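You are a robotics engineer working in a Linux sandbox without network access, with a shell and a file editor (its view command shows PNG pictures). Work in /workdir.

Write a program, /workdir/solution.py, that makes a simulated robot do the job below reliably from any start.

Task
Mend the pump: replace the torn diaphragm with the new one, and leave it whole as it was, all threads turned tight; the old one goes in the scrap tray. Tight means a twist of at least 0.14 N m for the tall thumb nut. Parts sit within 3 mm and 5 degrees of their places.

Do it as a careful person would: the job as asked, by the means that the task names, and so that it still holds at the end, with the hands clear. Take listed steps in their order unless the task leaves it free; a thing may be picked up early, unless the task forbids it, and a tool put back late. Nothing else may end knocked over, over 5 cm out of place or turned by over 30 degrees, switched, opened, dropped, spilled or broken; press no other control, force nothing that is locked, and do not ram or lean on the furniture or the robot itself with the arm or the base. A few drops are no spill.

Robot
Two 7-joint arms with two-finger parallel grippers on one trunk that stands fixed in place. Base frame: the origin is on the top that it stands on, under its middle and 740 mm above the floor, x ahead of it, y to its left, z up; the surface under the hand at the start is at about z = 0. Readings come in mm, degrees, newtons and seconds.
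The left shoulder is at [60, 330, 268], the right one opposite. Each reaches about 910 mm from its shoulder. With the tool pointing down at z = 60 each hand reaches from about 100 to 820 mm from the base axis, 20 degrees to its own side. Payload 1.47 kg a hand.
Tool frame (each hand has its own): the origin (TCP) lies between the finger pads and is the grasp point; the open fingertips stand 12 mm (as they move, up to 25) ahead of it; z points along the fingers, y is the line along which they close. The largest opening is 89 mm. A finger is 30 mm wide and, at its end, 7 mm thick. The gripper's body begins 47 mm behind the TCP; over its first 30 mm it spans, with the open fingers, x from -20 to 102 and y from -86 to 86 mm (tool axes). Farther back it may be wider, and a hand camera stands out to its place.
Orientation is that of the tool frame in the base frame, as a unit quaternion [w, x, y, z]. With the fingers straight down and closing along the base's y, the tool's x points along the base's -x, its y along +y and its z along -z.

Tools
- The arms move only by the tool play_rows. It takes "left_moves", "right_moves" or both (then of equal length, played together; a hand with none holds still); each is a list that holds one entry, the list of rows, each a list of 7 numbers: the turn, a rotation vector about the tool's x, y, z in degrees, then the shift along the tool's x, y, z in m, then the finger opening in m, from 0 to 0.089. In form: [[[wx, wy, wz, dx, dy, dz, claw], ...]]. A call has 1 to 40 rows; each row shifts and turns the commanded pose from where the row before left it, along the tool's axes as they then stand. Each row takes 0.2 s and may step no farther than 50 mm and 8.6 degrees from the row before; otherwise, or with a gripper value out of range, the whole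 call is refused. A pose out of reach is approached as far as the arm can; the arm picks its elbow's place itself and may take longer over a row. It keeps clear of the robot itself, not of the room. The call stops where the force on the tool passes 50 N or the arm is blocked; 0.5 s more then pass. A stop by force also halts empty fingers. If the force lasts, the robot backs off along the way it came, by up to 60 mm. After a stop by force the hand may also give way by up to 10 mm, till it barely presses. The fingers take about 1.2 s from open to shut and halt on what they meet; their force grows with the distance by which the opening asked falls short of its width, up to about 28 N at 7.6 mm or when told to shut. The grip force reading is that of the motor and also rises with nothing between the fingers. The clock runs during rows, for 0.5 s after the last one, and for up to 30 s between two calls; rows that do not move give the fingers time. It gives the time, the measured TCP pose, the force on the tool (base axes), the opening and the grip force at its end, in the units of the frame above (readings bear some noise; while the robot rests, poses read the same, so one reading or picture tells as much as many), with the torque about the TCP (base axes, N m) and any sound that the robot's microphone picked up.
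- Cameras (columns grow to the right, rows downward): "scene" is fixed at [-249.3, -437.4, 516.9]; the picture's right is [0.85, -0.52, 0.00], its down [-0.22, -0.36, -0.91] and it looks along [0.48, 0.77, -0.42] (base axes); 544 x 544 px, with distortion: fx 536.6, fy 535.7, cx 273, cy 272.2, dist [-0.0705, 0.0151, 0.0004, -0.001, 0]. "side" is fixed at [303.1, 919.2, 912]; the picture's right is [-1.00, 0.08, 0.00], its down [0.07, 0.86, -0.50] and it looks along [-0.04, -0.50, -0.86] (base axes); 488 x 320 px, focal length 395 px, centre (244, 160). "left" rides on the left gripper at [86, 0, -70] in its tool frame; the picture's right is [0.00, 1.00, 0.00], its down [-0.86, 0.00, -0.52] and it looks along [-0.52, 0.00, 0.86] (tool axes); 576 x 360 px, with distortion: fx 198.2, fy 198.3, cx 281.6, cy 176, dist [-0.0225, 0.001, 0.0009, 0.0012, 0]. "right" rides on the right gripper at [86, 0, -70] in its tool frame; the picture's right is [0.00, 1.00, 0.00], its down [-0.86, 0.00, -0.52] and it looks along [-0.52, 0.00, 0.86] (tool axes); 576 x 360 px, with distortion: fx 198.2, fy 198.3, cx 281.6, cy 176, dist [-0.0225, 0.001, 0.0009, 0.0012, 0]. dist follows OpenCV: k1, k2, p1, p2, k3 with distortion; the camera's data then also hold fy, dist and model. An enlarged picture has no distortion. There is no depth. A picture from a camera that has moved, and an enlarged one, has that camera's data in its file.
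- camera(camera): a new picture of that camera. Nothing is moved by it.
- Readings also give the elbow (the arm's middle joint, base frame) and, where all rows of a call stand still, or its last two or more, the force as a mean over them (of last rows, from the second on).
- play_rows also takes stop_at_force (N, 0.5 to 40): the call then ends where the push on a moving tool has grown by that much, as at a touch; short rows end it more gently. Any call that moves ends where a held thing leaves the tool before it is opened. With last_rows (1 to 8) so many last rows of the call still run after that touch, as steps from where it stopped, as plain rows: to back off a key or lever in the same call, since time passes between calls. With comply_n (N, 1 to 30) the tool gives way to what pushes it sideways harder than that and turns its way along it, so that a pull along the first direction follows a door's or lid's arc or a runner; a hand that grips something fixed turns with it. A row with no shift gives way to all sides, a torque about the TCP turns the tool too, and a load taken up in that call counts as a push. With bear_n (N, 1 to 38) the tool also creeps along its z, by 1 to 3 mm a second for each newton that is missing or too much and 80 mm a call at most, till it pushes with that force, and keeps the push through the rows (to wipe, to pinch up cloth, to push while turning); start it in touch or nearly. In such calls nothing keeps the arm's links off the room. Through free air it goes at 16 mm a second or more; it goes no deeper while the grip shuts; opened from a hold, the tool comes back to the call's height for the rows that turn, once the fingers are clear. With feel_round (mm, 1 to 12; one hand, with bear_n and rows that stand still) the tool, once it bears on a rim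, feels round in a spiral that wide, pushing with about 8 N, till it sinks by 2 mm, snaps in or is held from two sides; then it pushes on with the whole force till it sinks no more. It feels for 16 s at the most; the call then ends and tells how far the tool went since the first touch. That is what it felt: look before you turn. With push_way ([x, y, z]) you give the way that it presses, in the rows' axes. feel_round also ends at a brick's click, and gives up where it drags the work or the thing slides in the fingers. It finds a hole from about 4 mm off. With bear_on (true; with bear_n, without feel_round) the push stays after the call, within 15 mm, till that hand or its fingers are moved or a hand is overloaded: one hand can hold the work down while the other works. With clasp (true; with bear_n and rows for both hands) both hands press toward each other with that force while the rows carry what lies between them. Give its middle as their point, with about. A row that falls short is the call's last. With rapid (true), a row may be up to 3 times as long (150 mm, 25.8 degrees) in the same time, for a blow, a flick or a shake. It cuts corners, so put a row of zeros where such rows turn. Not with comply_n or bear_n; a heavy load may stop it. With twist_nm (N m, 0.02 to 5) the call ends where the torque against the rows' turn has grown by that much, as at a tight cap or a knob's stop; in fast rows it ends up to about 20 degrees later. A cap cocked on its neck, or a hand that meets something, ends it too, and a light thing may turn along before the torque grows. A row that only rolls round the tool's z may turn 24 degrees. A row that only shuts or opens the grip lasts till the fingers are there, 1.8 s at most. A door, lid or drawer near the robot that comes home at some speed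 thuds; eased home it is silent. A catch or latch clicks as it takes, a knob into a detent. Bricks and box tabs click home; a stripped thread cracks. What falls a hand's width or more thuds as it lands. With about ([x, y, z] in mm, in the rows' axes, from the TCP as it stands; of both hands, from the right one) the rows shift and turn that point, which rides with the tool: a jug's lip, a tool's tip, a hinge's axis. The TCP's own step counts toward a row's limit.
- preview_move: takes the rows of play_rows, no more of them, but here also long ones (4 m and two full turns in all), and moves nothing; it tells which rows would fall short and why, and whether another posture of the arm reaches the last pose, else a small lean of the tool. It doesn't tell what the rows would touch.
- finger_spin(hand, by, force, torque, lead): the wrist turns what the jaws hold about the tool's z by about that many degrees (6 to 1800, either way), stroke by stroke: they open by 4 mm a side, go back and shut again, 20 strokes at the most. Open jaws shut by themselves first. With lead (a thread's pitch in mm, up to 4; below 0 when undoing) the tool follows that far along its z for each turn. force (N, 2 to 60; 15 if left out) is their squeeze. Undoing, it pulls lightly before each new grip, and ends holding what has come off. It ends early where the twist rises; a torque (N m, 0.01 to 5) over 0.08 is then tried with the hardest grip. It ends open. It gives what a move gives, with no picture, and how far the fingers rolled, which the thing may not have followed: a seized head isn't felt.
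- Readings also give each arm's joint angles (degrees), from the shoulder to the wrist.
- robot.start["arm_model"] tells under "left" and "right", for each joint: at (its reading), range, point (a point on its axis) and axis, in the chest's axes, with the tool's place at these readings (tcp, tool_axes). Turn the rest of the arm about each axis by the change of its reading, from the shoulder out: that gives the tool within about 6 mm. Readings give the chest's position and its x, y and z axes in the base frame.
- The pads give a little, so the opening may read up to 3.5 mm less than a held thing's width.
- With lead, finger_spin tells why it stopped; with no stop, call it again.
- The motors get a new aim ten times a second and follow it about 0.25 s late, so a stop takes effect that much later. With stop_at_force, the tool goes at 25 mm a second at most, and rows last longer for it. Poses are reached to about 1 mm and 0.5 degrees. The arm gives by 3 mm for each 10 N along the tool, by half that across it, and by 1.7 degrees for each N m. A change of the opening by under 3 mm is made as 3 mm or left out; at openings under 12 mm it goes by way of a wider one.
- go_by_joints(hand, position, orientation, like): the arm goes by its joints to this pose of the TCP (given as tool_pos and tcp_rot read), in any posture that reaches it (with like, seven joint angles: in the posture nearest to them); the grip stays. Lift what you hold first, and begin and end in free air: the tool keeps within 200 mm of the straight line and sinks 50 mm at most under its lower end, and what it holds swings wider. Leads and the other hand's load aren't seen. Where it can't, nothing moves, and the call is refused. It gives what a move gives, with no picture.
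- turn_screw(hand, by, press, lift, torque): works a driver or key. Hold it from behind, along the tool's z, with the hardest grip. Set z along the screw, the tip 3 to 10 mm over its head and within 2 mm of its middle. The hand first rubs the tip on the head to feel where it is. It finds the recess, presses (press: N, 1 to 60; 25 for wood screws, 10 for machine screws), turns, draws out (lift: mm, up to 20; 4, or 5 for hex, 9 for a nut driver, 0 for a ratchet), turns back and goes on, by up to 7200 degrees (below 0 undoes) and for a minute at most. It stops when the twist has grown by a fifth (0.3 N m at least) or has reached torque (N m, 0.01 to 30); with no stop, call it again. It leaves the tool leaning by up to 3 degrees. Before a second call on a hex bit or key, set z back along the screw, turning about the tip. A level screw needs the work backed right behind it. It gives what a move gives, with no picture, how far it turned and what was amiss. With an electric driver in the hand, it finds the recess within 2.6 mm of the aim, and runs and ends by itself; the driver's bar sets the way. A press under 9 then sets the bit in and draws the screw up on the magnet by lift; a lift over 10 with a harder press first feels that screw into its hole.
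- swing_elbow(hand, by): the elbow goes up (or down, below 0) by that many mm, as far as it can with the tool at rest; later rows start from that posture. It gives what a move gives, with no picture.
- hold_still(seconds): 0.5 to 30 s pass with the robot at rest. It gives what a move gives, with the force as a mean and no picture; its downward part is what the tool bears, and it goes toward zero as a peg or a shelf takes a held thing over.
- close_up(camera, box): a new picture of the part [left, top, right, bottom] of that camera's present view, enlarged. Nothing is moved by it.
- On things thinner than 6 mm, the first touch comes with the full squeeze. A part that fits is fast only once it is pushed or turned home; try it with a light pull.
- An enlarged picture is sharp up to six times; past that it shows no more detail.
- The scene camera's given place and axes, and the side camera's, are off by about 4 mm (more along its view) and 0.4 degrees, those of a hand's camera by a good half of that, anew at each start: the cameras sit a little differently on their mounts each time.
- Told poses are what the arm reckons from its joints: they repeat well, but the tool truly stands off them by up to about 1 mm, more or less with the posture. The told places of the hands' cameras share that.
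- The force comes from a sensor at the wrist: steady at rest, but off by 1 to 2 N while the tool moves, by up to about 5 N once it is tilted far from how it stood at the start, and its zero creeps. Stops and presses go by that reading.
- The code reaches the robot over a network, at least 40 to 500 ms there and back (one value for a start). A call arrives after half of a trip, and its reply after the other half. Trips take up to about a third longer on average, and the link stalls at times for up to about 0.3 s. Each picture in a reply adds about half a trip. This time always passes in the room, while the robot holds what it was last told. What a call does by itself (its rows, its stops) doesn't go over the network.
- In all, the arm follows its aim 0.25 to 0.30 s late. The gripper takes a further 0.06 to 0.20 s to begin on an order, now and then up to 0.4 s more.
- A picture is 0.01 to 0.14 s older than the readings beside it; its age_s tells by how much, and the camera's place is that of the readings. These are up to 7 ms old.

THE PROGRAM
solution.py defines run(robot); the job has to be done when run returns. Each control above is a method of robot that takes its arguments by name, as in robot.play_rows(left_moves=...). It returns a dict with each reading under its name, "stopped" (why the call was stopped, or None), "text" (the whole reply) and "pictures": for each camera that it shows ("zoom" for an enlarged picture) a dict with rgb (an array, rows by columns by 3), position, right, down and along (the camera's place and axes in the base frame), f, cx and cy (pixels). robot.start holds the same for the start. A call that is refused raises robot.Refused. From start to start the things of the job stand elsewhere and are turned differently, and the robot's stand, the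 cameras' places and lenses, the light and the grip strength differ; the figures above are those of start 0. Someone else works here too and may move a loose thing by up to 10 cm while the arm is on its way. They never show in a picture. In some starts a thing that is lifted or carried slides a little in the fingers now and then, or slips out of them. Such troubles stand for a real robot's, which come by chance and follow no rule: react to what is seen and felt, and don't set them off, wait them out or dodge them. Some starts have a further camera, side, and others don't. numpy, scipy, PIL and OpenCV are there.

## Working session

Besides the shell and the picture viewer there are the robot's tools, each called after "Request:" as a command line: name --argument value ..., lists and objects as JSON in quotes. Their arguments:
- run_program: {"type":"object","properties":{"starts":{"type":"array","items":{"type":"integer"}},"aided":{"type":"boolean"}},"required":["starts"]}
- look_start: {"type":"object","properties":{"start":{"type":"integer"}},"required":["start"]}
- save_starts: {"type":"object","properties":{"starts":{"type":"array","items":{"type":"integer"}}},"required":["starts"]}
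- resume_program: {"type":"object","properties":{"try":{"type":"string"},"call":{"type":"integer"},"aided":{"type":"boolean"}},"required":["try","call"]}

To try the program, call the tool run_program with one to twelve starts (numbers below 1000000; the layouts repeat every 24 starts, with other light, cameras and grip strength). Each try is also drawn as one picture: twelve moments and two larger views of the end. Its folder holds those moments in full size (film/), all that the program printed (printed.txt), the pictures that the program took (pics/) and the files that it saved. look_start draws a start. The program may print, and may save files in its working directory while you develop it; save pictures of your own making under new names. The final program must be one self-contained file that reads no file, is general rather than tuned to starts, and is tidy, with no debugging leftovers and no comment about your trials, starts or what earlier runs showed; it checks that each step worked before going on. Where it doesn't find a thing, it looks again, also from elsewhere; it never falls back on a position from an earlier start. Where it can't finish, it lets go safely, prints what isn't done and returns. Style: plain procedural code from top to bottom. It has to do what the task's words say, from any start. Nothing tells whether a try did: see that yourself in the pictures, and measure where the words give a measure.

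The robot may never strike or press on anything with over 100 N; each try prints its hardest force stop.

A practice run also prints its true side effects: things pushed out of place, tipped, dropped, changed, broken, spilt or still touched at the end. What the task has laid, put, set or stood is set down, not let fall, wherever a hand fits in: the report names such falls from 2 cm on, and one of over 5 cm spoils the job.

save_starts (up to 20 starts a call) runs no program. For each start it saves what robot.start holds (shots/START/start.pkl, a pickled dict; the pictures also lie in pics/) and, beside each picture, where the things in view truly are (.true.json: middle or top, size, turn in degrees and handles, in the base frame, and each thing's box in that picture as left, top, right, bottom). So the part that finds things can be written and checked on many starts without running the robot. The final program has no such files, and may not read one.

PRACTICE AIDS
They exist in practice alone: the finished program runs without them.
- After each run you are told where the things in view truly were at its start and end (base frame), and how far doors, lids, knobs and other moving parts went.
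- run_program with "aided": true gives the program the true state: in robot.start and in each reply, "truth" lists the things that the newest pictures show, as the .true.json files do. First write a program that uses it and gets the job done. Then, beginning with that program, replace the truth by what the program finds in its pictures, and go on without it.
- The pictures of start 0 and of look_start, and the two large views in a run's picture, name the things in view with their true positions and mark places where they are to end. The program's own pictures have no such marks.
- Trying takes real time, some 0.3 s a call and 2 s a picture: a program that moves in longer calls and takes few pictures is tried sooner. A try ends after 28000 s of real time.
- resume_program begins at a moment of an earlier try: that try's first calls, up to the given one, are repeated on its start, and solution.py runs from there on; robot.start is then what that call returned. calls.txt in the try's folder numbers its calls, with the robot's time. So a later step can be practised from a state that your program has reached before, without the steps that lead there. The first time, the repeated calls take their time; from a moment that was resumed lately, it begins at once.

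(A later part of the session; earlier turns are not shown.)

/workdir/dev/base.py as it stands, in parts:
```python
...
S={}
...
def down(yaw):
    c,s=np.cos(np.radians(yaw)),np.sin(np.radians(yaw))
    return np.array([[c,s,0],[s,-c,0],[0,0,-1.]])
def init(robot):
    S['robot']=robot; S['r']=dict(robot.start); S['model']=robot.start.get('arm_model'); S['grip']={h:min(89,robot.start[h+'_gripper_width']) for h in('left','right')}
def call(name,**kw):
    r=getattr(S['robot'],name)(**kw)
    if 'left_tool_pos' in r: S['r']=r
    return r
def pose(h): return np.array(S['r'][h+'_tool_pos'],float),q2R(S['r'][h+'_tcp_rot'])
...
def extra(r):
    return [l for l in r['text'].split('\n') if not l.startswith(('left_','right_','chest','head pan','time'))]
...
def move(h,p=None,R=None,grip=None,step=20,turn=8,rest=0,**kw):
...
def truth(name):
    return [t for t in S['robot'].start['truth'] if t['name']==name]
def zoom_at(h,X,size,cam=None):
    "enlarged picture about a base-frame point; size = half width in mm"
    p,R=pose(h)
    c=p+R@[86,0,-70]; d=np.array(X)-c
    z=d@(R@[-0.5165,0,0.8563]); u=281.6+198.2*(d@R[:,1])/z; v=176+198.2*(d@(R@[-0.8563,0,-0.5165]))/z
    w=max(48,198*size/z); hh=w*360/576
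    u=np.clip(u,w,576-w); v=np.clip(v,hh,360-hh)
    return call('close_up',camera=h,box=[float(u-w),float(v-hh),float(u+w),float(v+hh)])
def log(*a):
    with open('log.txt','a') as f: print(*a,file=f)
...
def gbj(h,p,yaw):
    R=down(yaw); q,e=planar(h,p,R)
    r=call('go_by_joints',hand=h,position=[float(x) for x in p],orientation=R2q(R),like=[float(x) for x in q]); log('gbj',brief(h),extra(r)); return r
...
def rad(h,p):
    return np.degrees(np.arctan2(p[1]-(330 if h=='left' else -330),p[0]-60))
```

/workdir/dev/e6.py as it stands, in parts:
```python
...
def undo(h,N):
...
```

View /workdir/runs/010_start4/film.png

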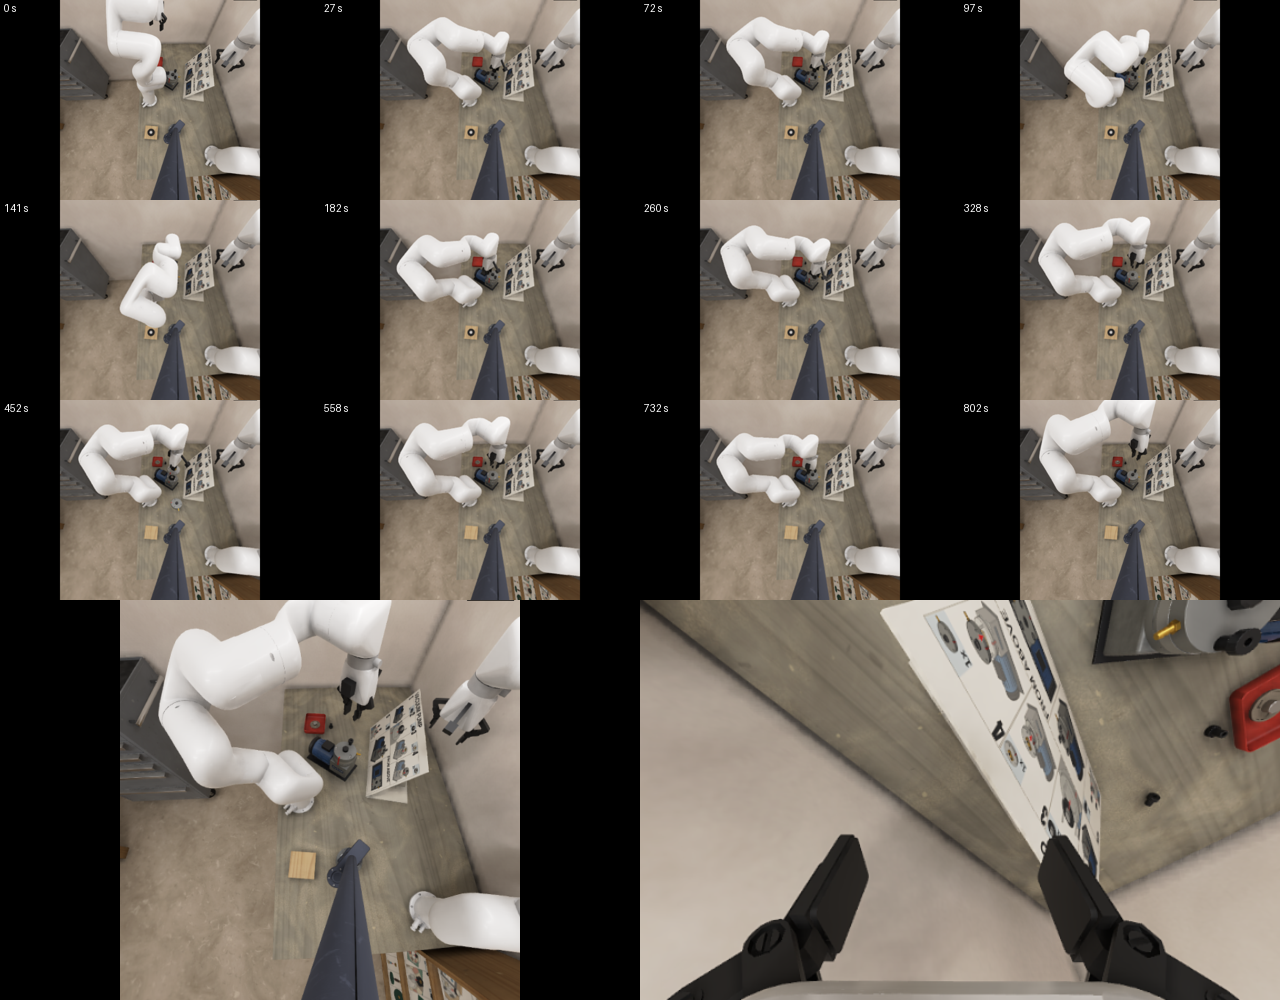

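```bash
cd /workdir && grep -n "t=20[0-9]\.\|t=21[0-9]\.\|t=22[0-9]\." runs/010_start4/log.txt | cut -c1-420; grep -n "t=7[0-9][0-9]\." runs/010_start4/log.txt | grep -v fine| cut -c1-200 | tail -22; sed -n '/t=583.9/,/t=679/p' runs/010_start4/log.txt | grep -v "^  *\[\]" | cut -c1-150; ls runs/010_start4 runs/010_start4/film; awk '$0 ~ /./' runs/010_start4/calls.txt | sed -n 78,92p | cut -c1-200
```

```text
62:turn 10 t=204.9 p=[297.8, 333.1, 191.8] yaw=100.9 tilt=[0.22 0.26] F=[0.0, -0.1, 0.1] T=[0.0, -0.01, 0.01] w=22.0 g=28.0 None
64: pull t=206.5 p=[297.6, 333.2, 193.6] yaw=100.6 tilt=[0.22 0.26] F=[0.2, 0.1, -0.1] T=[-0.01, 0.03, 0.02] w=22.0 g=27.9 None [0.17, 0.11, -0.1]
65:lift t=208.3 p=[297.5, 333.1, 210.0] yaw=100.6 tilt=[0.22 0.26] F=[0.1, 0.4, -0.4] T=[-0.07, 0.03, 0.02] w=22.0 g=27.4 None
67:gbj t=212.4 p=[495.5, 465.3, 269.6] yaw=10.0 tilt=[0.09 0.24] F=[-0.1, 0.4, -0.3] T=[-0.07, -0.01, 0.03] w=22.0 g=27.4 q=[-17.2, -4.1, 0.0, 114.6, -0.3, 69.4, -7.1] stop=None []
68:put t=219.1 p=[495.8, 464.9, 31.4] yaw=10.1 tilt=[ 0.03 -0.34] F=[0.3, 0.2, 0.1] T=[-0.04, 0.06, 0.03] w=0.0 g=22.5 None
69:gbj t=226.5 p=[305.4, 263.0, 229.3] yaw=-115.3 tilt=[ 0.22 -0.13] F=[0.3, 0.2, 0.0] T=[-0.03, 0.06, 0.03] w=33.9 g=0.1 q=[16.2, -45.4, -0.8, 153.9, -0.6, 71.3, -99.4] stop=None []
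287:  more t=736.5 p=[299.4, 332.9, 179.7] yaw=16.6 tilt=[ 0.37 -0.18] F=[0.5, 0.3, 0.0] T=[-0.07, 0.06, 0.05] w=0.0 g=22.9 None
289:  more t=738.2 p=[299.4, 332.9, 179.7] yaw=14.4 tilt=[ 0.37 -0.18] F=[0.4, 0.1, -0.1] T=[-0.03, 0.06, 0.04] w=0.0 g=23.1 None
291:  more t=739.7 p=[299.4, 333.0, 179.7] yaw=12.5 tilt=[ 0.37 -0.19] F=[0.3, 0.2, -0.1] T=[-0.04, 0.02, 0.04] w=0.0 g=22.5 None
293:  more t=741.4 p=[299.3, 333.1, 179.7] yaw=10.4 tilt=[ 0.36 -0.2 ] F=[0.2, 0.1, -0.1] T=[-0.03, 0.02, 0.04] w=0.0 g=23.5 None
295:  more t=743.0 p=[299.3, 333.1, 179.7] yaw=8.6 tilt=[ 0.36 -0.2 ] F=[0.4, 0.3, -0.2] T=[-0.05, 0.04, 0.03] w=0.0 g=22.3 None
298:gbj t=748.1 p=[540.8, 455.2, 270.0] yaw=9.9 tilt=[-0.01  0.11] F=[0.1, 0.4, -0.2] T=[-0.06, 0.02, 0.05] w=31.8 g=0.1 q=[-12.1, 3.8, -2.5, 105.5, 0.1, 70.7, -4.7] stop=None []
301:take t=756.3 p=[540.4, 454.6, 39.7] yaw=10.0 tilt=[-0.12  0.1 ] F=[0.5, 0.5, 0.3] T=[-0.05, 0.01, 0.05] w=21.7 g=27.5 None
302:gbj t=763.8 p=[305.9, 262.8, 229.7] yaw=84.6 tilt=[ 0.24 -0.09] F=[0.1, 0.6, -0.3] T=[-0.09, -0.01, 0.05] w=0.0 g=22.2 q=[15.0, -45.3, 0.1, 153.8, 0.2, 71.3, 99.7] stop=None []
306:try 0 0 0 [0.5 0.2 0.2] t=771.3 p=[306.0, 263.5, 179.4] yaw=85.1 tilt=[-0.15  0.17] F=[0.1, 0.1, -0.1] T=[-0.03, -0.01, 0.05] w=0.0 g=22.8 None
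308:turn 0 t=774.3 p=[306.4, 263.2, 179.4] yaw=-115.4 tilt=[-0.19 -0.12] F=[-1.7, 1.5, 5.6] T=[-0.01, 0.05, 0.06] w=0.0 g=22.0 None 
310: pull t=775.9 p=[306.3, 263.2, 179.4] yaw=-115.3 tilt=[-0.25 -0.03] F=[0.0, 0.1, 0.2] T=[-0.02, 0.03, 0.05] w=0.0 g=22.6 None [-0.15, 0.19, 0.26]
311: down t=777.1 p=[306.4, 263.2, 179.4] yaw=-115.3 tilt=[-0.13 -0.22] F=[-0.3, -1.6, 3.7] T=[-0.09, 0.0, 0.05] w=0.0 g=22.3 None
312: back t=781.2 p=[305.8, 263.3, 177.4] yaw=85.1 tilt=[-0.24  0.09] F=[0.0, 0.2, -0.3] T=[-0.03, 0.0, 0.04] w=30.8 g=0.1 None
313:turn 1 t=783.9 p=[307.1, 263.5, 179.4] yaw=44.5 tilt=[-0.09  0.21] F=[-0.4, 0.3, 1.1] T=[-0.04, 0.03, 0.05] w=0.0 g=22.8 stopped in row 4 (left hand): the held thing left the tool;  ["left joints 
315:  more t=785.5 p=[307.1, 263.5, 179.4] yaw=42.6 tilt=[-0.08  0.21] F=[0.0, -0.1, -0.2] T=[0.0, 0.01, 0.05] w=0.0 g=22.6 None
317:  more t=787.1 p=[307.1, 263.5, 179.4] yaw=40.2 tilt=[-0.08  0.22] F=[0.1, 0.0, -0.1] T=[-0.03, 0.01, 0.05] w=0.0 g=22.6 None
319:  more t=788.7 p=[307.1, 263.5, 179.4] yaw=38.4 tilt=[-0.08  0.22] F=[0.1, 0.2, -0.2] T=[-0.02, 0.01, 0.05] w=0.0 g=22.2 None
321:  more t=790.3 p=[307.1, 263.6, 179.4] yaw=36.6 tilt=[-0.07  0.22] F=[0.1, 0.3, -0.1] T=[-0.05, 0.01, 0.04] w=0.0 g=22.7 None
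323:  more t=792.0 p=[307.1, 263.6, 179.4] yaw=34.4 tilt=[-0.07  0.22] F=[0.0, 0.1, 0.0] T=[-0.03, -0.01, 0.04] w=0.0 g=22.4 None
325:  more t=793.6 p=[307.1, 263.6, 179.4] yaw=32.2 tilt=[-0.06  0.22] F=[0.2, 0.3, -0.2] T=[-0.05, 0.02, 0.05] w=0.0 g=23.0 None
327:  more t=795.2 p=[307.1, 263.6, 179.4] yaw=30.2 tilt=[-0.06  0.22] F=[0.4, 0.1, 0.0] T=[-0.03, 0.06, 0.04] w=0.0 g=23.1 None
329:  more t=796.8 p=[307.1, 263.6, 179.4] yaw=28.5 tilt=[-0.06  0.22] F=[0.3, 0.5, -0.1] T=[-0.06, 0.03, 0.05] w=0.0 g=22.9 None
try 0 0 0 [ 0.6 -0.7  0.6] t=583.9 p=[357.3, 303.6, 193.3] yaw=94.9 tilt=[-0.16 -0.01] F=[0.3, 0.0, -0.4] T=[0.01, 0.04, 0.03] w=21.7 g=28.0 stopped i
turn 0 t=587.4 p=[357.1, 304.1, 186.9] yaw=-105.0 tilt=[-0.3  0.2] F=[-1.3, 0.5, 2.8] T=[-0.01, 0.06, 0.04] w=21.7 g=28.3 None 
 pull t=589.0 p=[357.1, 304.2, 186.9] yaw=-104.8 tilt=[-0.3  0.2] F=[1.3, 0.0, -2.6] T=[-0.04, 0.03, 0.01] w=21.7 g=28.3 None [1.17, -0.06, -2.34]
 down t=590.2 p=[357.1, 304.2, 186.9] yaw=-104.8 tilt=[-0.3  0.2] F=[-1.2, 0.4, 2.5] T=[-0.05, 0.06, 0.01] w=21.7 g=28.0 None
 back t=593.4 p=[357.1, 303.8, 184.6] yaw=95.4 tilt=[-0.25  0.23] F=[0.1, 0.0, -0.2] T=[-0.02, 0.0, 0.04] w=30.8 g=0.1 None
turn 1 t=597.2 p=[357.3, 304.4, 184.0] yaw=-105.0 tilt=[-0.19  0.43] F=[-1.2, 4.1, 2.8] T=[-0.01, 0.04, 0.06] w=21.7 g=27.9 None 
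 pull t=598.8 p=[357.2, 304.4, 184.0] yaw=-105.0 tilt=[-0.17  0.59] F=[1.4, 3.9, -0.4] T=[0.04, -0.03, 0.03] w=21.7 g=28.0 None [1.59, 4.05, -0.27]
 down t=600.0 p=[357.3, 304.4, 184.0] yaw=-105.0 tilt=[-0.17  0.59] F=[-0.9, 4.6, 2.6] T=[0.04, 0.03, 0.03] w=21.7 g=28.1 None
 back t=603.9 p=[357.2, 303.8, 182.9] yaw=95.3 tilt=[-0.16 -0.01] F=[0.4, 0.2, -0.2] T=[-0.03, 0.05, 0.05] w=31.1 g=0.1 None
turn 2 t=607.7 p=[357.5, 304.7, 182.4] yaw=-105.0 tilt=[-0.03  0.41] F=[-0.7, 4.0, 3.0] T=[0.12, 0.04, 0.05] w=22.0 g=28.2 None 
 pull t=609.3 p=[357.5, 304.7, 182.4] yaw=-105.1 tilt=[0.06 0.48] F=[1.5, 3.7, -0.1] T=[0.07, -0.04, 0.04] w=22.0 g=27.9 None [1.58, 4.08, 0.04]
 down t=610.5 p=[357.5, 304.7, 182.4] yaw=-105.1 tilt=[0.06 0.48] F=[-0.9, 4.5, 2.9] T=[0.05, 0.03, 0.03] w=22.0 g=27.5 None
 back t=614.4 p=[357.1, 303.8, 181.3] yaw=95.3 tilt=[0.07 0.25] F=[0.1, -0.2, 0.0] T=[0.03, 0.01, 0.03] w=30.8 g=0.0 None
turn 3 t=618.0 p=[357.4, 304.3, 180.5] yaw=-105.2 tilt=[-0.21  0.27] F=[-1.1, 3.8, 3.5] T=[0.0, 0.06, 0.06] w=21.7 g=27.9 None 
 back t=621.6 p=[357.4, 304.0, 180.2] yaw=95.3 tilt=[-0.16 -0.01] F=[0.3, -0.1, -0.3] T=[0.01, 0.02, 0.03] w=31.1 g=0.1 None
turn 4 t=625.4 p=[357.4, 304.5, 179.1] yaw=-105.2 tilt=[-0.19  0.43] F=[-0.8, 4.5, 0.3] T=[0.04, -0.15, 0.06] w=21.3 g=28.0 None 
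 back t=629.2 p=[356.9, 304.1, 178.9] yaw=95.5 tilt=[-0.25  0.07] F=[0.2, -0.1, -0.1] T=[0.01, 0.03, 0.04] w=31.1 g=0.1 None
turn 5 t=632.8 p=[357.3, 304.2, 178.5] yaw=-105.2 tilt=[-0.19  0.43] F=[-1.4, 0.6, 3.0] T=[0.04, -0.03, 0.05] w=22.0 g=27.7 None 
 back t=636.1 p=[357.6, 304.1, 177.8] yaw=95.5 tilt=[-0.25  0.07] F=[0.2, 0.6, -0.5] T=[-0.07, 0.0, 0.04] w=30.8 g=0.1 None
turn 6 t=639.7 p=[357.2, 304.1, 176.8] yaw=-105.0 tilt=[0.02 0.16] F=[-0.4, 0.1, -0.4] T=[-0.03, 0.05, 0.05] w=21.7 g=28.0 None 
 back t=642.9 p=[356.7, 303.5, 176.2] yaw=95.4 tilt=[-0.02  0.32] F=[0.1, 0.1, -0.4] T=[-0.01, -0.01, 0.04] w=31.1 g=0.0 None
turn 7 t=646.3 p=[357.3, 304.5, 175.8] yaw=-104.9 tilt=[-0.03  0.41] F=[-0.3, 4.8, -0.1] T=[-0.03, 0.03, 0.05] w=21.3 g=28.0 None 
 back t=650.1 p=[357.5, 303.7, 176.0] yaw=95.3 tilt=[-0.08  0.08] F=[0.4, 0.0, -0.3] T=[-0.02, 0.04, 0.03] w=31.1 g=0.1 None
turn 8 t=654.0 p=[357.4, 304.5, 174.9] yaw=-105.0 tilt=[-0.28  0.36] F=[-1.3, 5.0, 0.5] T=[0.06, -0.15, 0.06] w=21.7 g=28.1 None 
 back t=658.0 p=[357.6, 303.7, 175.0] yaw=95.4 tilt=[-0.25  0.07] F=[0.0, 0.1, -0.5] T=[-0.01, -0.01, 0.05] w=30.4 g=0.0 None
turn 9 t=661.3 p=[357.3, 304.4, 174.4] yaw=-105.0 tilt=[-0.21  0.27] F=[-2.4, 4.5, 3.0] T=[0.08, -0.05, 0.05] w=21.7 g=27.6 None 
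 back t=665.0 p=[357.5, 303.8, 174.1] yaw=95.3 tilt=[-0.25  0.23] F=[0.1, 0.8, 1.1] T=[-0.05, 0.04, 0.03] w=30.4 g=0.1 None
turn 10 t=668.8 p=[357.4, 304.6, 173.5] yaw=-104.7 tilt=[-0.19  0.43] F=[-1.8, 4.5, 2.4] T=[0.13, -0.02, 0.1] w=21.3 g=28.0 None 
 back t=672.5 p=[357.9, 303.8, 173.9] yaw=95.5 tilt=[-0.16 -0.01] F=[2.5, 0.4, 0.9] T=[-0.06, -0.04, 0.06] w=30.8 g=0.1 None
turn 11 t=674.5 p=[357.2, 303.6, 172.1] yaw=83.4 tilt=[-0.07  0.25] F=[1.2, -0.4, -0.2] T=[-0.03, -0.01, -0.02] w=21.3 g=27.6 stopped in row 4 (left h
  more t=676.1 p=[357.2, 303.6, 172.1] yaw=82.0 tilt=[-0.06  0.25] F=[0.2, 0.4, -0.3] T=[-0.16, -0.07, 0.24] w=21.3 g=27.7 None
  more t=677.7 p=[357.2, 303.7, 172.1] yaw=80.0 tilt=[-0.06  0.25] F=[-0.2, 0.3, 0.5] T=[0.04, 0.04, 0.22] w=21.3 g=27.6 None
  more t=679.4 p=[357.2, 303.8, 172.1] yaw=77.9 tilt=[0.03 0.32] F=[-1.3, 0.9, 0.8] T=[-0.08, -0.05, 0.32] w=21.3 g=28.0 None
runs/010_start4:
calls.txt
film
film.png
log.txt
pics
printed.txt
solution.py

runs/010_start4/film:
00_0s.png
01_27s.png
02_72s.png
03_97s.png
04_141s.png
05_182s.png
06_260s.png
07_328s.png
08_452s.png
09_558s.png
10_732s.png
11_802s.png
78 232.9 s play_rows
79 236.5 s play_rows
80 239.7 s play_rows
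81 243.4 s play_rows
82 246.6 s play_rows
83 250.2 s play_rows
84 253.7 s play_rows
85 257.1 s play_rows
86 260.3 s play_rows
87 263.9 s play_rows
88 267.4 s play_rows
89 271.1 s play_rows
90 274.6 s play_rows
91 278.2 s play_rows
92 281.9 s play_rows
```

```bash
cd /workdir && awk '$2>203 && $2<228' runs/010_start4/calls.txt; echo; awk '$2>745 && $2<768' runs/010_start4/calls.txt; echo;  awk '$2>96 && $2<110' runs/010_start4/calls.txt; cat runs/010_start4/printed.txt | head; python3 - <<'EOF'
import cv2,glob,numpy as np
fs=sorted(glob.glob('/workdir/runs/010_start4/film/*'))
ims=[cv2.imread(f) for f in fs]; print(ims[0].shape)
sel=[ims[i] for i in (5,6,7,10,11)]
h,w=ims[0].shape[:2]
out=np.hstack([cv2.resize(i[int(h*.2):int(h*.55),int(w*.35):int(w*.75)],None,fx=2,fy=2,interpolation=cv2.INTER_CUBIC) for i in sel[1:]])
cv2.imwrite('/tmp/a.png',out)
EOF
```

```text
65 204.9 s play_rows
66 206.5 s play_rows
67 208.3 s play_rows
68 209.9 s play_rows
69 212.4 s go_by_joints
70 214.4 s play_rows
71 219.1 s play_rows
72 220.9 s play_rows
73 223.7 s play_rows
74 226.5 s go_by_joints

330 746.0 s play_rows
331 748.1 s go_by_joints
332 749.6 s play_rows
333 751.9 s play_rows
334 753.5 s play_rows
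335 754.6 s play_rows
336 756.3 s play_rows
337 758.6 s play_rows
338 760.7 s play_rows
339 763.8 s go_by_joints
340 765.2 s play_rows
341 765.5 s close_up
342 766.9 s play_rows

30 96.6 s play_rows
31 98.4 s play_rows
32 100.1 s play_rows
33 102.7 s go_by_joints
34 105.2 s play_rows
35 107.1 s play_rows
36 108.7 s play_rows
(400, 640, 3)
```

View /tmp/a.png

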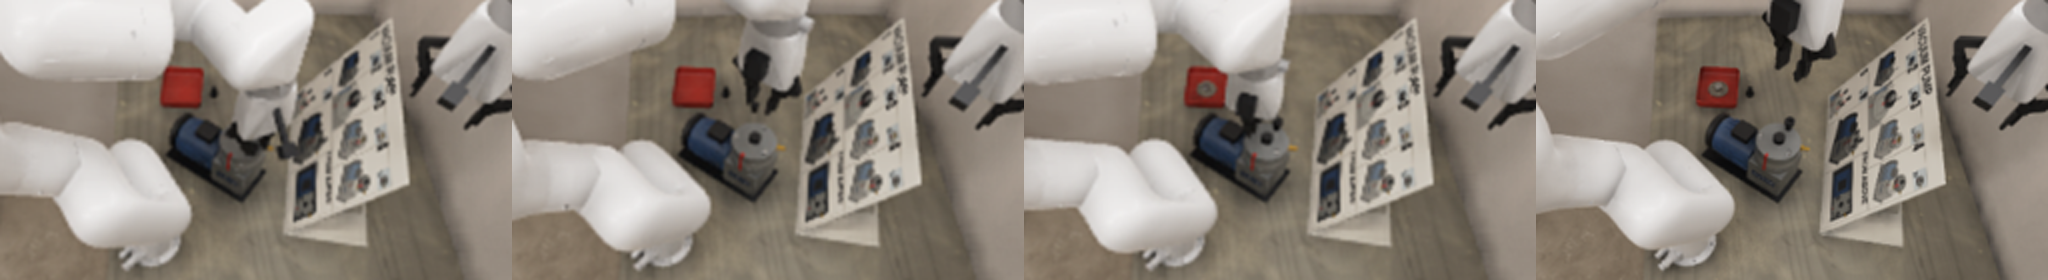

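```bash
cd /workdir && sed -n '1,/^def doup/p' dev/e6.py | head -n -1 > dev/e7.py && cat >> dev/e7.py <<'EOF'
def near(r,p):
    L=[t for t in r.get('truth',[]) if 'nut' in t['name']]
    if not L: return None
    t=min(L,key=lambda t:np.linalg.norm(np.array(t['centre'])-p)); return (np.array(t['centre'])-p).round(0).tolist(),t.get('tilt')
def st(h,tag):
    r=S['r']; p,_=pose(h); log('  ',tag,'t',r['time'],'z',p[2],'w',r[h+'_gripper_width'],near(r,p),str(r['stopped'])[:70])
    return r[h+'_gripper_width']<5 or 'left the tool' in str(r['stopped'])
def run(robot):
    init(robot); h='left'
    C=np.array(truth('valve plate')[0]['centre'],float); py=truth('valve plate')[0]['yaw']
    nuts=[np.array(t['centre'],float) for t in truth('tall thumb nut')]
    gbj(h,[C[0],C[1],300],0)
    P=np.array([510,430.]); n=0
    for N in nuts[:2]:
        undo(h,N); call('camera',camera=h); R=down(10); lost=False
        p,R1=pose(h); move(h,[p[0],p[1],240],R1,step=15); lost|=st(h,'up')
        while not lost and n<16:
            gbj(h,[P[0],P[1],240],10); lost|=st(h,'over spot')
            if lost: break
            move(h,[P[0],P[1],55],R,step=30); lost|=st(h,'down')
            if lost: break
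            move(h,[P[0],P[1],20],R,step=4,stop_at_force=4); lost|=st(h,'put')
            if lost: break
            move(h,grip=36); n+=1; z=(27,40)[n%2]
            move(h,[P[0],P[1],z],R,step=5); move(h,grip=0); call('camera',camera=h); log('carry',n,'grip z',z); st(h,'grip')
            move(h,[P[0],P[1],240],R,step=30); lost|=st(h,'up')
            if lost: break
            gbj(h,[400,380,240],60); lost|=st(h,'away')
        if not lost: break
        log('LOST',extra(S['r']))
        move(h,grip=89); gbj(h,[430,400,330],10); r=call('camera',camera=h); L=[t for t in r['truth'] if 'nut' in t['name'] and t['centre'][2]<100]; log(L)
        for t in L[:2]:
            X=np.array(t['centre'],float)
            try:
                gbj(h,[X[0],X[1],300],rad(h,X)); zoom_at(h,X,40)
            except robot.Refused as e: log(e)
        P=P+[-15,45]
EOF
cat dev/base.py dev/e7.py > solution.py
```

```text
(no output)
```

Request:
run_program --starts '[4,28,52,76,100,124,12,36,60,84,108,132]' --aided true

```text
start 4: the program ran to its end; ended at 321 s after 140 calls; force stops 0; side effects: none; picture: runs/011_start4/film.png
truly, at the start (base frame, mm): vacuum pump middle [312.0, 360.0, 78.0], turned -84.0 degrees; new diaphragm middle [-132.0, 125.0, 25.0], turned -141.0 degrees; valve plate middle [318.0, 300.0, 119.0], turned -84.0 degrees; pump head middle [319.0, 293.0, 139.0], turned -84.0 degrees; tall thumb nut middle [357.0, 304.0, 154.0], turned -84.0 degrees; tall thumb nut middle [298.0, 333.0, 154.0], turned -84.0 degrees; tall thumb nut middle [306.0, 263.0, 154.0], turned -84.0 degrees; scrap top [434.0, 587.0, 4.0], turned -141.0 degrees; pump leaflet middle [501.0, 154.0, 133.0], turned -147.0 degrees; scrap tray middle [434.0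, 587.0, 13.0], turned -141.0 degrees
truly, at the end (base frame, mm): vacuum pump middle [312.0, 360.0, 78.0], turned -84.0 degrees; new diaphragm middle [-132.0, 125.0, 25.0], turned -141.0 degrees; valve plate middle [318.0, 300.0, 119.0], turned -84.0 degrees; pump head middle [319.0, 293.0, 139.0], turned -84.0 degrees; tall thumb nut middle [652.0, 475.0, 10.0], turned -91.0 degrees; tall thumb nut middle [495.0, 475.0, 13.0], turned -125.0 degrees; tall thumb nut middle [306.0, 263.0, 154.0], turned -84.0 degrees; scrap top [434.0, 587.0, 4.0], turned -141.0 degrees; pump leaflet middle [501.0, 154.0, 133.0], turned -147.0 degrees; scrap tray middle [434.0, 587.0, 13.0], turned -141.0 degrees

start 28: the program ran to its end; ended at 335 s after 177 calls; force stops 0; side effects: dp nut0 is still touched; picture: runs/011_start28/film.png
truly, at the start (base frame, mm): vacuum pump middle [312.0, 360.0, 78.0], turned -84.0 degrees; new diaphragm middle [-132.0, 125.0, 25.0], turned -141.0 degrees; valve plate middle [318.0, 300.0, 119.0], turned -84.0 degrees; pump head middle [319.0, 293.0, 139.0], turned -84.0 degrees; tall thumb nut middle [357.0, 304.0, 154.0], turned -84.0 degrees; tall thumb nut middle [298.0, 333.0, 154.0], turned -84.0 degrees; tall thumb nut middle [306.0, 263.0, 154.0], turned -84.0 degrees; scrap top [434.0, 587.0, 4.0], turned -141.0 degrees; pump leaflet middle [501.0, 154.0, 133.0], turned -147.0 degrees; scrap tray middle [434.0, 587.0, 13.0], turned -141.0 degrees
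truly, at the end (base frame, mm): vacuum pump middle [312.0, 360.0, 78.0], turned -84.0 degrees; new diaphragm middle [-132.0, 125.0, 25.0], turned -141.0 degrees; valve plate middle [318.0, 300.0, 119.0], turned -84.0 degrees; pump head middle [319.0, 293.0, 139.0], turned -84.0 degrees; tall thumb nut middle [400.0, 382.0, 226.0], turned -76.0 degrees; tall thumb nut middle [298.0, 333.0, 154.0], turned -84.0 degrees; tall thumb nut middle [306.0, 263.0, 154.0], turned -84.0 degrees; scrap top [434.0, 587.0, 4.0], turned -141.0 degrees; pump leaflet middle [501.0, 154.0, 133.0], turned -147.0 degrees; scrap tray middle [434.0, 587.0, 13.0], turned -141.0 degrees

start 52: the program ran to its end; ended at 329 s after 177 calls; force stops 0; side effects: dp nut0 is still touched; picture: runs/011_start52/film.png
truly, at the start (base frame, mm): vacuum pump middle [312.0, 360.0, 78.0], turned -84.0 degrees; new diaphragm middle [-132.0, 125.0, 25.0], turned -141.0 degrees; valve plate middle [318.0, 300.0, 119.0], turned -84.0 degrees; pump head middle [319.0, 293.0, 139.0], turned -84.0 degrees; tall thumb nut middle [357.0, 304.0, 154.0], turned -84.0 degrees; tall thumb nut middle [298.0, 333.0, 154.0], turned -84.0 degrees; tall thumb nut middle [306.0, 263.0, 154.0], turned -84.0 degrees; scrap top [434.0, 587.0, 4.0], turned -141.0 degrees; pump leaflet middle [501.0, 154.0, 133.0], turned -147.0 degrees; scrap tray middle [434.0, 587.0, 13.0], turned -141.0 degrees
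truly, at the end (base frame, mm): vacuum pump middle [312.0, 360.0, 78.0], turned -84.0 degrees; new diaphragm middle [-132.0, 125.0, 25.0], turned -141.0 degrees; valve plate middle [318.0, 300.0, 119.0], turned -84.0 degrees; pump head middle [319.0, 293.0, 139.0], turned -84.0 degrees; tall thumb nut middle [404.0, 387.0, 226.0], turned -75.0 degrees; tall thumb nut middle [298.0, 333.0, 154.0], turned -84.0 degrees; tall thumb nut middle [306.0, 263.0, 154.0], turned -84.0 degrees; scrap top [434.0, 587.0, 4.0], turned -141.0 degrees; pump leaflet middle [501.0, 154.0, 133.0], turned -147.0 degrees; scrap tray middle [434.0, 587.0, 13.0], turned -141.0 degrees

start 76: the program ran to its end; ended at 283 s after 119 calls; force stops 0; side effects: none; picture: runs/011_start76/film.png
truly, at the start (base frame, mm): vacuum pump middle [312.0, 360.0, 78.0], turned -84.0 degrees; new diaphragm middle [-132.0, 125.0, 25.0], turned -141.0 degrees; valve plate middle [318.0, 300.0, 119.0], turned -84.0 degrees; pump head middle [319.0, 293.0, 139.0], turned -84.0 degrees; tall thumb nut middle [357.0, 304.0, 154.0], turned -84.0 degrees; tall thumb nut middle [298.0, 333.0, 154.0], turned -84.0 degrees; tall thumb nut middle [306.0, 263.0, 154.0], turned -84.0 degrees; scrap top [434.0, 587.0, 4.0], turned -141.0 degrees; pump leaflet middle [501.0, 154.0, 133.0], turned -147.0 degrees; scrap tray middle [434.0, 587.0, 13.0], turned -141.0 degrees
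truly, at the end (base frame, mm): vacuum pump middle [312.0, 360.0, 78.0], turned -84.0 degrees; new diaphragm middle [-132.0, 125.0, 25.0], turned -141.0 degrees; valve plate middle [318.0, 300.0, 119.0], turned -84.0 degrees; pump head middle [319.0, 293.0, 139.0], turned -84.0 degrees; tall thumb nut middle [508.0, 412.0, 10.0], turned -162.0 degrees; tall thumb nut middle [298.0, 333.0, 160.0], turned 116.0 degrees; tall thumb nut middle [306.0, 263.0, 154.0], turned -84.0 degrees; scrap top [434.0, 587.0, 4.0], turned -141.0 degrees; pump leaflet middle [501.0, 154.0, 133.0], turned -147.0 degrees; scrap tray middle [434.0, 587.0, 13.0], turned -141.0 degrees

start 100: the program ran to its end; ended at 312 s after 177 calls; force stops 0; side effects: dp nut0 is still touched; picture: runs/011_start100/film.png
truly, at the start (base frame, mm): vacuum pump middle [312.0, 360.0, 78.0], turned -84.0 degrees; new diaphragm middle [-132.0, 125.0, 25.0], turned -141.0 degrees; valve plate middle [318.0, 300.0, 119.0], turned -84.0 degrees; pump head middle [319.0, 293.0, 139.0], turned -84.0 degrees; tall thumb nut middle [357.0, 304.0, 154.0], turned -84.0 degrees; tall thumb nut middle [298.0, 333.0, 154.0], turned -84.0 degrees; tall thumb nut middle [306.0, 263.0, 154.0], turned -84.0 degrees; scrap top [434.0, 587.0, 4.0], turned -141.0 degrees; pump leaflet middle [501.0, 154.0, 133.0], turned -147.0 degrees; scrap tray middle [434.0, 587.0, 13.0], turned -141.0 degrees
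truly, at the end (base frame, mm): vacuum pump middle [312.0, 360.0, 78.0], turned -84.0 degrees; new diaphragm middle [-132.0, 125.0, 25.0], turned -141.0 degrees; valve plate middle [318.0, 300.0, 119.0], turned -84.0 degrees; pump head middle [319.0, 293.0, 139.0], turned -84.0 degrees; tall thumb nut middle [402.0, 385.0, 226.0], turned -76.0 degrees; tall thumb nut middle [298.0, 333.0, 154.0], turned -84.0 degrees; tall thumb nut middle [306.0, 263.0, 154.0], turned -84.0 degrees; scrap top [434.0, 587.0, 4.0], turned -141.0 degrees; pump leaflet middle [501.0, 154.0, 133.0], turned -147.0 degrees; scrap tray middle [434.0, 587.0, 13.0], turned -141.0 degrees

start 124: the program ran to its end; ended at 479 s after 213 calls; force stops 0; side effects: dp nut1 is still touched; picture: runs/011_start124/film.png
truly, at the start (base frame, mm): vacuum pump middle [312.0, 360.0, 78.0], turned -84.0 degrees; new diaphragm middle [-132.0, 125.0, 25.0], turned -141.0 degrees; valve plate middle [318.0, 300.0, 119.0], turned -84.0 degrees; pump head middle [319.0, 293.0, 139.0], turned -84.0 degrees; tall thumb nut middle [357.0, 304.0, 154.0], turned -84.0 degrees; tall thumb nut middle [298.0, 333.0, 154.0], turned -84.0 degrees; tall thumb nut middle [306.0, 263.0, 154.0], turned -84.0 degrees; scrap top [434.0, 587.0, 4.0], turned -141.0 degrees; scrap tray middle [434.0, 587.0, 13.0], turned -141.0 degrees; pump leaflet middle [501.0, 154.0, 133.0], turned -147.0 degrees
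truly, at the end (base frame, mm): vacuum pump middle [312.0, 360.0, 78.0], turned -84.0 degrees; new diaphragm middle [-132.0, 125.0, 25.0], turned -141.0 degrees; valve plate middle [318.0, 300.0, 119.0], turned -84.0 degrees; pump head middle [319.0, 293.0, 139.0], turned -84.0 degrees; tall thumb nut middle [529.0, 434.0, 10.0], turned -94.0 degrees; tall thumb nut middle [400.0, 381.0, 226.0], turned -85.0 degrees; tall thumb nut middle [306.0, 263.0, 154.0], turned -84.0 degrees; scrap top [434.0, 587.0, 4.0], turned -141.0 degrees; pump leaflet middle [501.0, 154.0, 133.0], turned -147.0 degrees; scrap tray middle [434.0, 587.0, 13.0], turned -141.0 degrees

start 12: the program ran to its end; ended at 354 s after 177 calls; force stops 0; side effects: dp nut0 is still touched; picture: runs/011_start12/film.png
truly, at the start (base frame, mm): vacuum pump middle [320.0, 357.0, 78.0], turned -81.0 degrees; new diaphragm middle [-131.0, 109.0, 25.0], turned -137.0 degrees; valve plate middle [330.0, 298.0, 119.0], turned -81.0 degrees; pump head middle [331.0, 291.0, 139.0], turned -81.0 degrees; tall thumb nut middle [368.0, 304.0, 154.0], turned -81.0 degrees; tall thumb nut middle [308.0, 330.0, 154.0], turned -81.0 degrees; tall thumb nut middle [319.0, 261.0, 154.0], turned -81.0 degrees; scrap top [469.0, 595.0, 4.0], turned -149.0 degrees; pump leaflet middle [391.0, 56.0, 133.0], turned -138.0 degrees; scrap tray middle [469.0, 595.0, 13.0], turned -149.0 degrees
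truly, at the end (base frame, mm): vacuum pump middle [320.0, 357.0, 78.0], turned -81.0 degrees; new diaphragm middle [-131.0, 109.0, 25.0], turned -137.0 degrees; valve plate middle [330.0, 298.0, 119.0], turned -81.0 degrees; pump head middle [331.0, 291.0, 139.0], turned -81.0 degrees; tall thumb nut middle [405.0, 388.0, 227.0], turned -75.0 degrees; tall thumb nut middle [308.0, 330.0, 154.0], turned -81.0 degrees; tall thumb nut middle [319.0, 261.0, 154.0], turned -81.0 degrees; scrap top [469.0, 595.0, 4.0], turned -149.0 degrees; pump leaflet middle [391.0, 56.0, 133.0], turned -138.0 degrees; scrap tray middle [469.0, 595.0, 13.0], turned -149.0 degrees

start 36: the program ran to its end; ended at 280 s after 137 calls; force stops 0; side effects: none; picture: runs/011_start36/film.png
truly, at the start (base frame, mm): vacuum pump middle [320.0, 357.0, 78.0], turned -81.0 degrees; new diaphragm middle [-131.0, 109.0, 25.0], turned -137.0 degrees; valve plate middle [330.0, 298.0, 119.0], turned -81.0 degrees; pump head middle [331.0, 291.0, 139.0], turned -81.0 degrees; tall thumb nut middle [368.0, 304.0, 154.0], turned -81.0 degrees; tall thumb nut middle [308.0, 330.0, 154.0], turned -81.0 degrees; tall thumb nut middle [319.0, 261.0, 154.0], turned -81.0 degrees; scrap top [469.0, 595.0, 4.0], turned -149.0 degrees; pump leaflet middle [391.0, 56.0, 133.0], turned -138.0 degrees; scrap tray middle [469.0, 595.0, 13.0], turned -149.0 degrees
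truly, at the end (base frame, mm): vacuum pump middle [320.0, 357.0, 78.0], turned -81.0 degrees; new diaphragm middle [-131.0, 109.0, 25.0], turned -137.0 degrees; valve plate middle [330.0, 298.0, 119.0], turned -81.0 degrees; pump head middle [331.0, 291.0, 139.0], turned -81.0 degrees; tall thumb nut middle [460.0, 423.0, 13.0], turned -41.0 degrees; tall thumb nut middle [308.0, 330.0, 160.0], turned -41.0 degrees; tall thumb nut middle [319.0, 261.0, 154.0], turned -81.0 degrees; scrap top [469.0, 595.0, 4.0], turned -149.0 degrees; pump leaflet middle [391.0, 56.0, 133.0], turned -138.0 degrees; scrap tray middle [469.0, 595.0, 13.0], turned -149.0 degrees

start 60: the program ran to its end; ended at 371 s after 177 calls; force stops 0; side effects: dp nut0 is still touched; picture: runs/011_start60/film.png
truly, at the start (base frame, mm): vacuum pump middle [320.0, 357.0, 78.0], turned -81.0 degrees; new diaphragm middle [-131.0, 109.0, 25.0], turned -137.0 degrees; valve plate middle [330.0, 298.0, 119.0], turned -81.0 degrees; pump head middle [331.0, 291.0, 139.0], turned -81.0 degrees; tall thumb nut middle [368.0, 304.0, 154.0], turned -81.0 degrees; tall thumb nut middle [308.0, 330.0, 154.0], turned -81.0 degrees; tall thumb nut middle [319.0, 261.0, 154.0], turned -81.0 degrees; scrap top [469.0, 595.0, 4.0], turned -149.0 degrees; pump leaflet middle [391.0, 56.0, 133.0], turned -138.0 degrees; scrap tray middle [469.0, 595.0, 13.0], turned -149.0 degrees
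truly, at the end (base frame, mm): vacuum pump middle [320.0, 357.0, 78.0], turned -81.0 degrees; new diaphragm middle [-131.0, 109.0, 25.0], turned -137.0 degrees; valve plate middle [330.0, 298.0, 119.0], turned -81.0 degrees; pump head middle [331.0, 291.0, 139.0], turned -81.0 degrees; tall thumb nut middle [399.0, 377.0, 226.0], turned -76.0 degrees; tall thumb nut middle [308.0, 330.0, 154.0], turned -81.0 degrees; tall thumb nut middle [319.0, 261.0, 154.0], turned -81.0 degrees; scrap top [469.0, 595.0, 4.0], turned -149.0 degrees; pump leaflet middle [391.0, 56.0, 133.0], turned -138.0 degrees; scrap tray middle [469.0, 595.0, 13.0], turned -149.0 degrees

start 84: the program ran to its end; ended at 375 s after 177 calls; force stops 0; side effects: dp nut0 is still touched; picture: runs/011_start84/film.png
truly, at the start (base frame, mm): vacuum pump middle [320.0, 357.0, 78.0], turned -81.0 degrees; new diaphragm middle [-131.0, 109.0, 25.0], turned -137.0 degrees; valve plate middle [330.0, 298.0, 119.0], turned -81.0 degrees; pump head middle [331.0, 291.0, 139.0], turned -81.0 degrees; tall thumb nut middle [368.0, 304.0, 154.0], turned -81.0 degrees; tall thumb nut middle [308.0, 330.0, 154.0], turned -81.0 degrees; tall thumb nut middle [319.0, 261.0, 154.0], turned -81.0 degrees; scrap top [469.0, 595.0, 4.0], turned -149.0 degrees; pump leaflet middle [391.0, 56.0, 133.0], turned -138.0 degrees
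truly, at the end (base frame, mm): vacuum pump middle [320.0, 357.0, 78.0], turned -81.0 degrees; new diaphragm middle [-131.0, 109.0, 25.0], turned -137.0 degrees; valve plate middle [330.0, 298.0, 119.0], turned -81.0 degrees; pump head middle [331.0, 291.0, 139.0], turned -81.0 degrees; tall thumb nut middle [399.0, 379.0, 226.0], turned -75.0 degrees; tall thumb nut middle [308.0, 330.0, 154.0], turned -81.0 degrees; tall thumb nut middle [319.0, 261.0, 154.0], turned -81.0 degrees; scrap top [469.0, 595.0, 4.0], turned -149.0 degrees; pump leaflet middle [391.0, 56.0, 133.0], turned -138.0 degrees; scrap tray middle [469.0, 595.0, 13.0], turned -149.0 degrees

start 108: the program ran to its end; ended at 222 s after 86 calls; force stops 0; side effects: none; picture: runs/011_start108/film.png
truly, at the start (base frame, mm): vacuum pump middle [320.0, 357.0, 78.0], turned -81.0 degrees; new diaphragm middle [-131.0, 109.0, 25.0], turned -137.0 degrees; valve plate middle [330.0, 298.0, 119.0], turned -81.0 degrees; pump head middle [331.0, 291.0, 139.0], turned -81.0 degrees; tall thumb nut middle [368.0, 304.0, 154.0], turned -81.0 degrees; tall thumb nut middle [308.0, 330.0, 154.0], turned -81.0 degrees; tall thumb nut middle [319.0, 261.0, 154.0], turned -81.0 degrees; scrap top [469.0, 595.0, 4.0], turned -149.0 degrees; pump leaflet middle [391.0, 56.0, 133.0], turned -138.0 degrees; scrap tray middle [469.0, 595.0, 13.0], turned -149.0 degrees
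truly, at the end (base frame, mm): vacuum pump middle [320.0, 357.0, 78.0], turned -81.0 degrees; new diaphragm middle [-131.0, 109.0, 25.0], turned -137.0 degrees; valve plate middle [330.0, 298.0, 119.0], turned -81.0 degrees; pump head middle [331.0, 291.0, 139.0], turned -81.0 degrees; tall thumb nut middle [378.0, 426.0, 10.0], turned -169.0 degrees; tall thumb nut middle [495.0, 464.0, 10.0], turned -150.0 degrees; tall thumb nut middle [319.0, 260.0, 154.0], turned -81.0 degrees; scrap top [469.0, 595.0, 4.0], turned -149.0 degrees; scrap tray middle [469.0, 595.0, 13.0], turned -149.0 degrees; pump leaflet middle [391.0, 56.0, 133.0], turned -138.0 degrees

start 132: the program ran to its end; ended at 399 s after 213 calls; force stops 0; side effects: dp nut0 is still touched; picture: runs/011_start132/film.png
truly, at the start (base frame, mm): vacuum pump middle [320.0, 357.0, 78.0], turned -81.0 degrees; new diaphragm middle [-131.0, 109.0, 25.0], turned -137.0 degrees; valve plate middle [330.0, 298.0, 119.0], turned -81.0 degrees; pump head middle [331.0, 291.0, 139.0], turned -81.0 degrees; tall thumb nut middle [368.0, 304.0, 154.0], turned -81.0 degrees; tall thumb nut middle [308.0, 330.0, 154.0], turned -81.0 degrees; tall thumb nut middle [319.0, 261.0, 154.0], turned -81.0 degrees; scrap top [469.0, 595.0, 4.0], turned -149.0 degrees; pump leaflet middle [391.0, 56.0, 133.0], turned -138.0 degrees
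truly, at the end (base frame, mm): vacuum pump middle [320.0, 357.0, 78.0], turned -81.0 degrees; new diaphragm middle [-131.0, 109.0, 25.0], turned -137.0 degrees; valve plate middle [330.0, 298.0, 119.0], turned -81.0 degrees; pump head middle [331.0, 291.0, 139.0], turned -81.0 degrees; tall thumb nut middle [398.0, 377.0, 226.0], turned -144.0 degrees; tall thumb nut middle [436.0, 436.0, 10.0], turned -71.0 degrees; tall thumb nut middle [319.0, 261.0, 154.0], turned -81.0 degrees; scrap top [469.0, 595.0, 4.0], turned -149.0 degrees; pump leaflet middle [391.0, 56.0, 133.0], turned -138.0 degrees; scrap tray middle [469.0, 595.0, 13.0], turned -149.0 degrees
```

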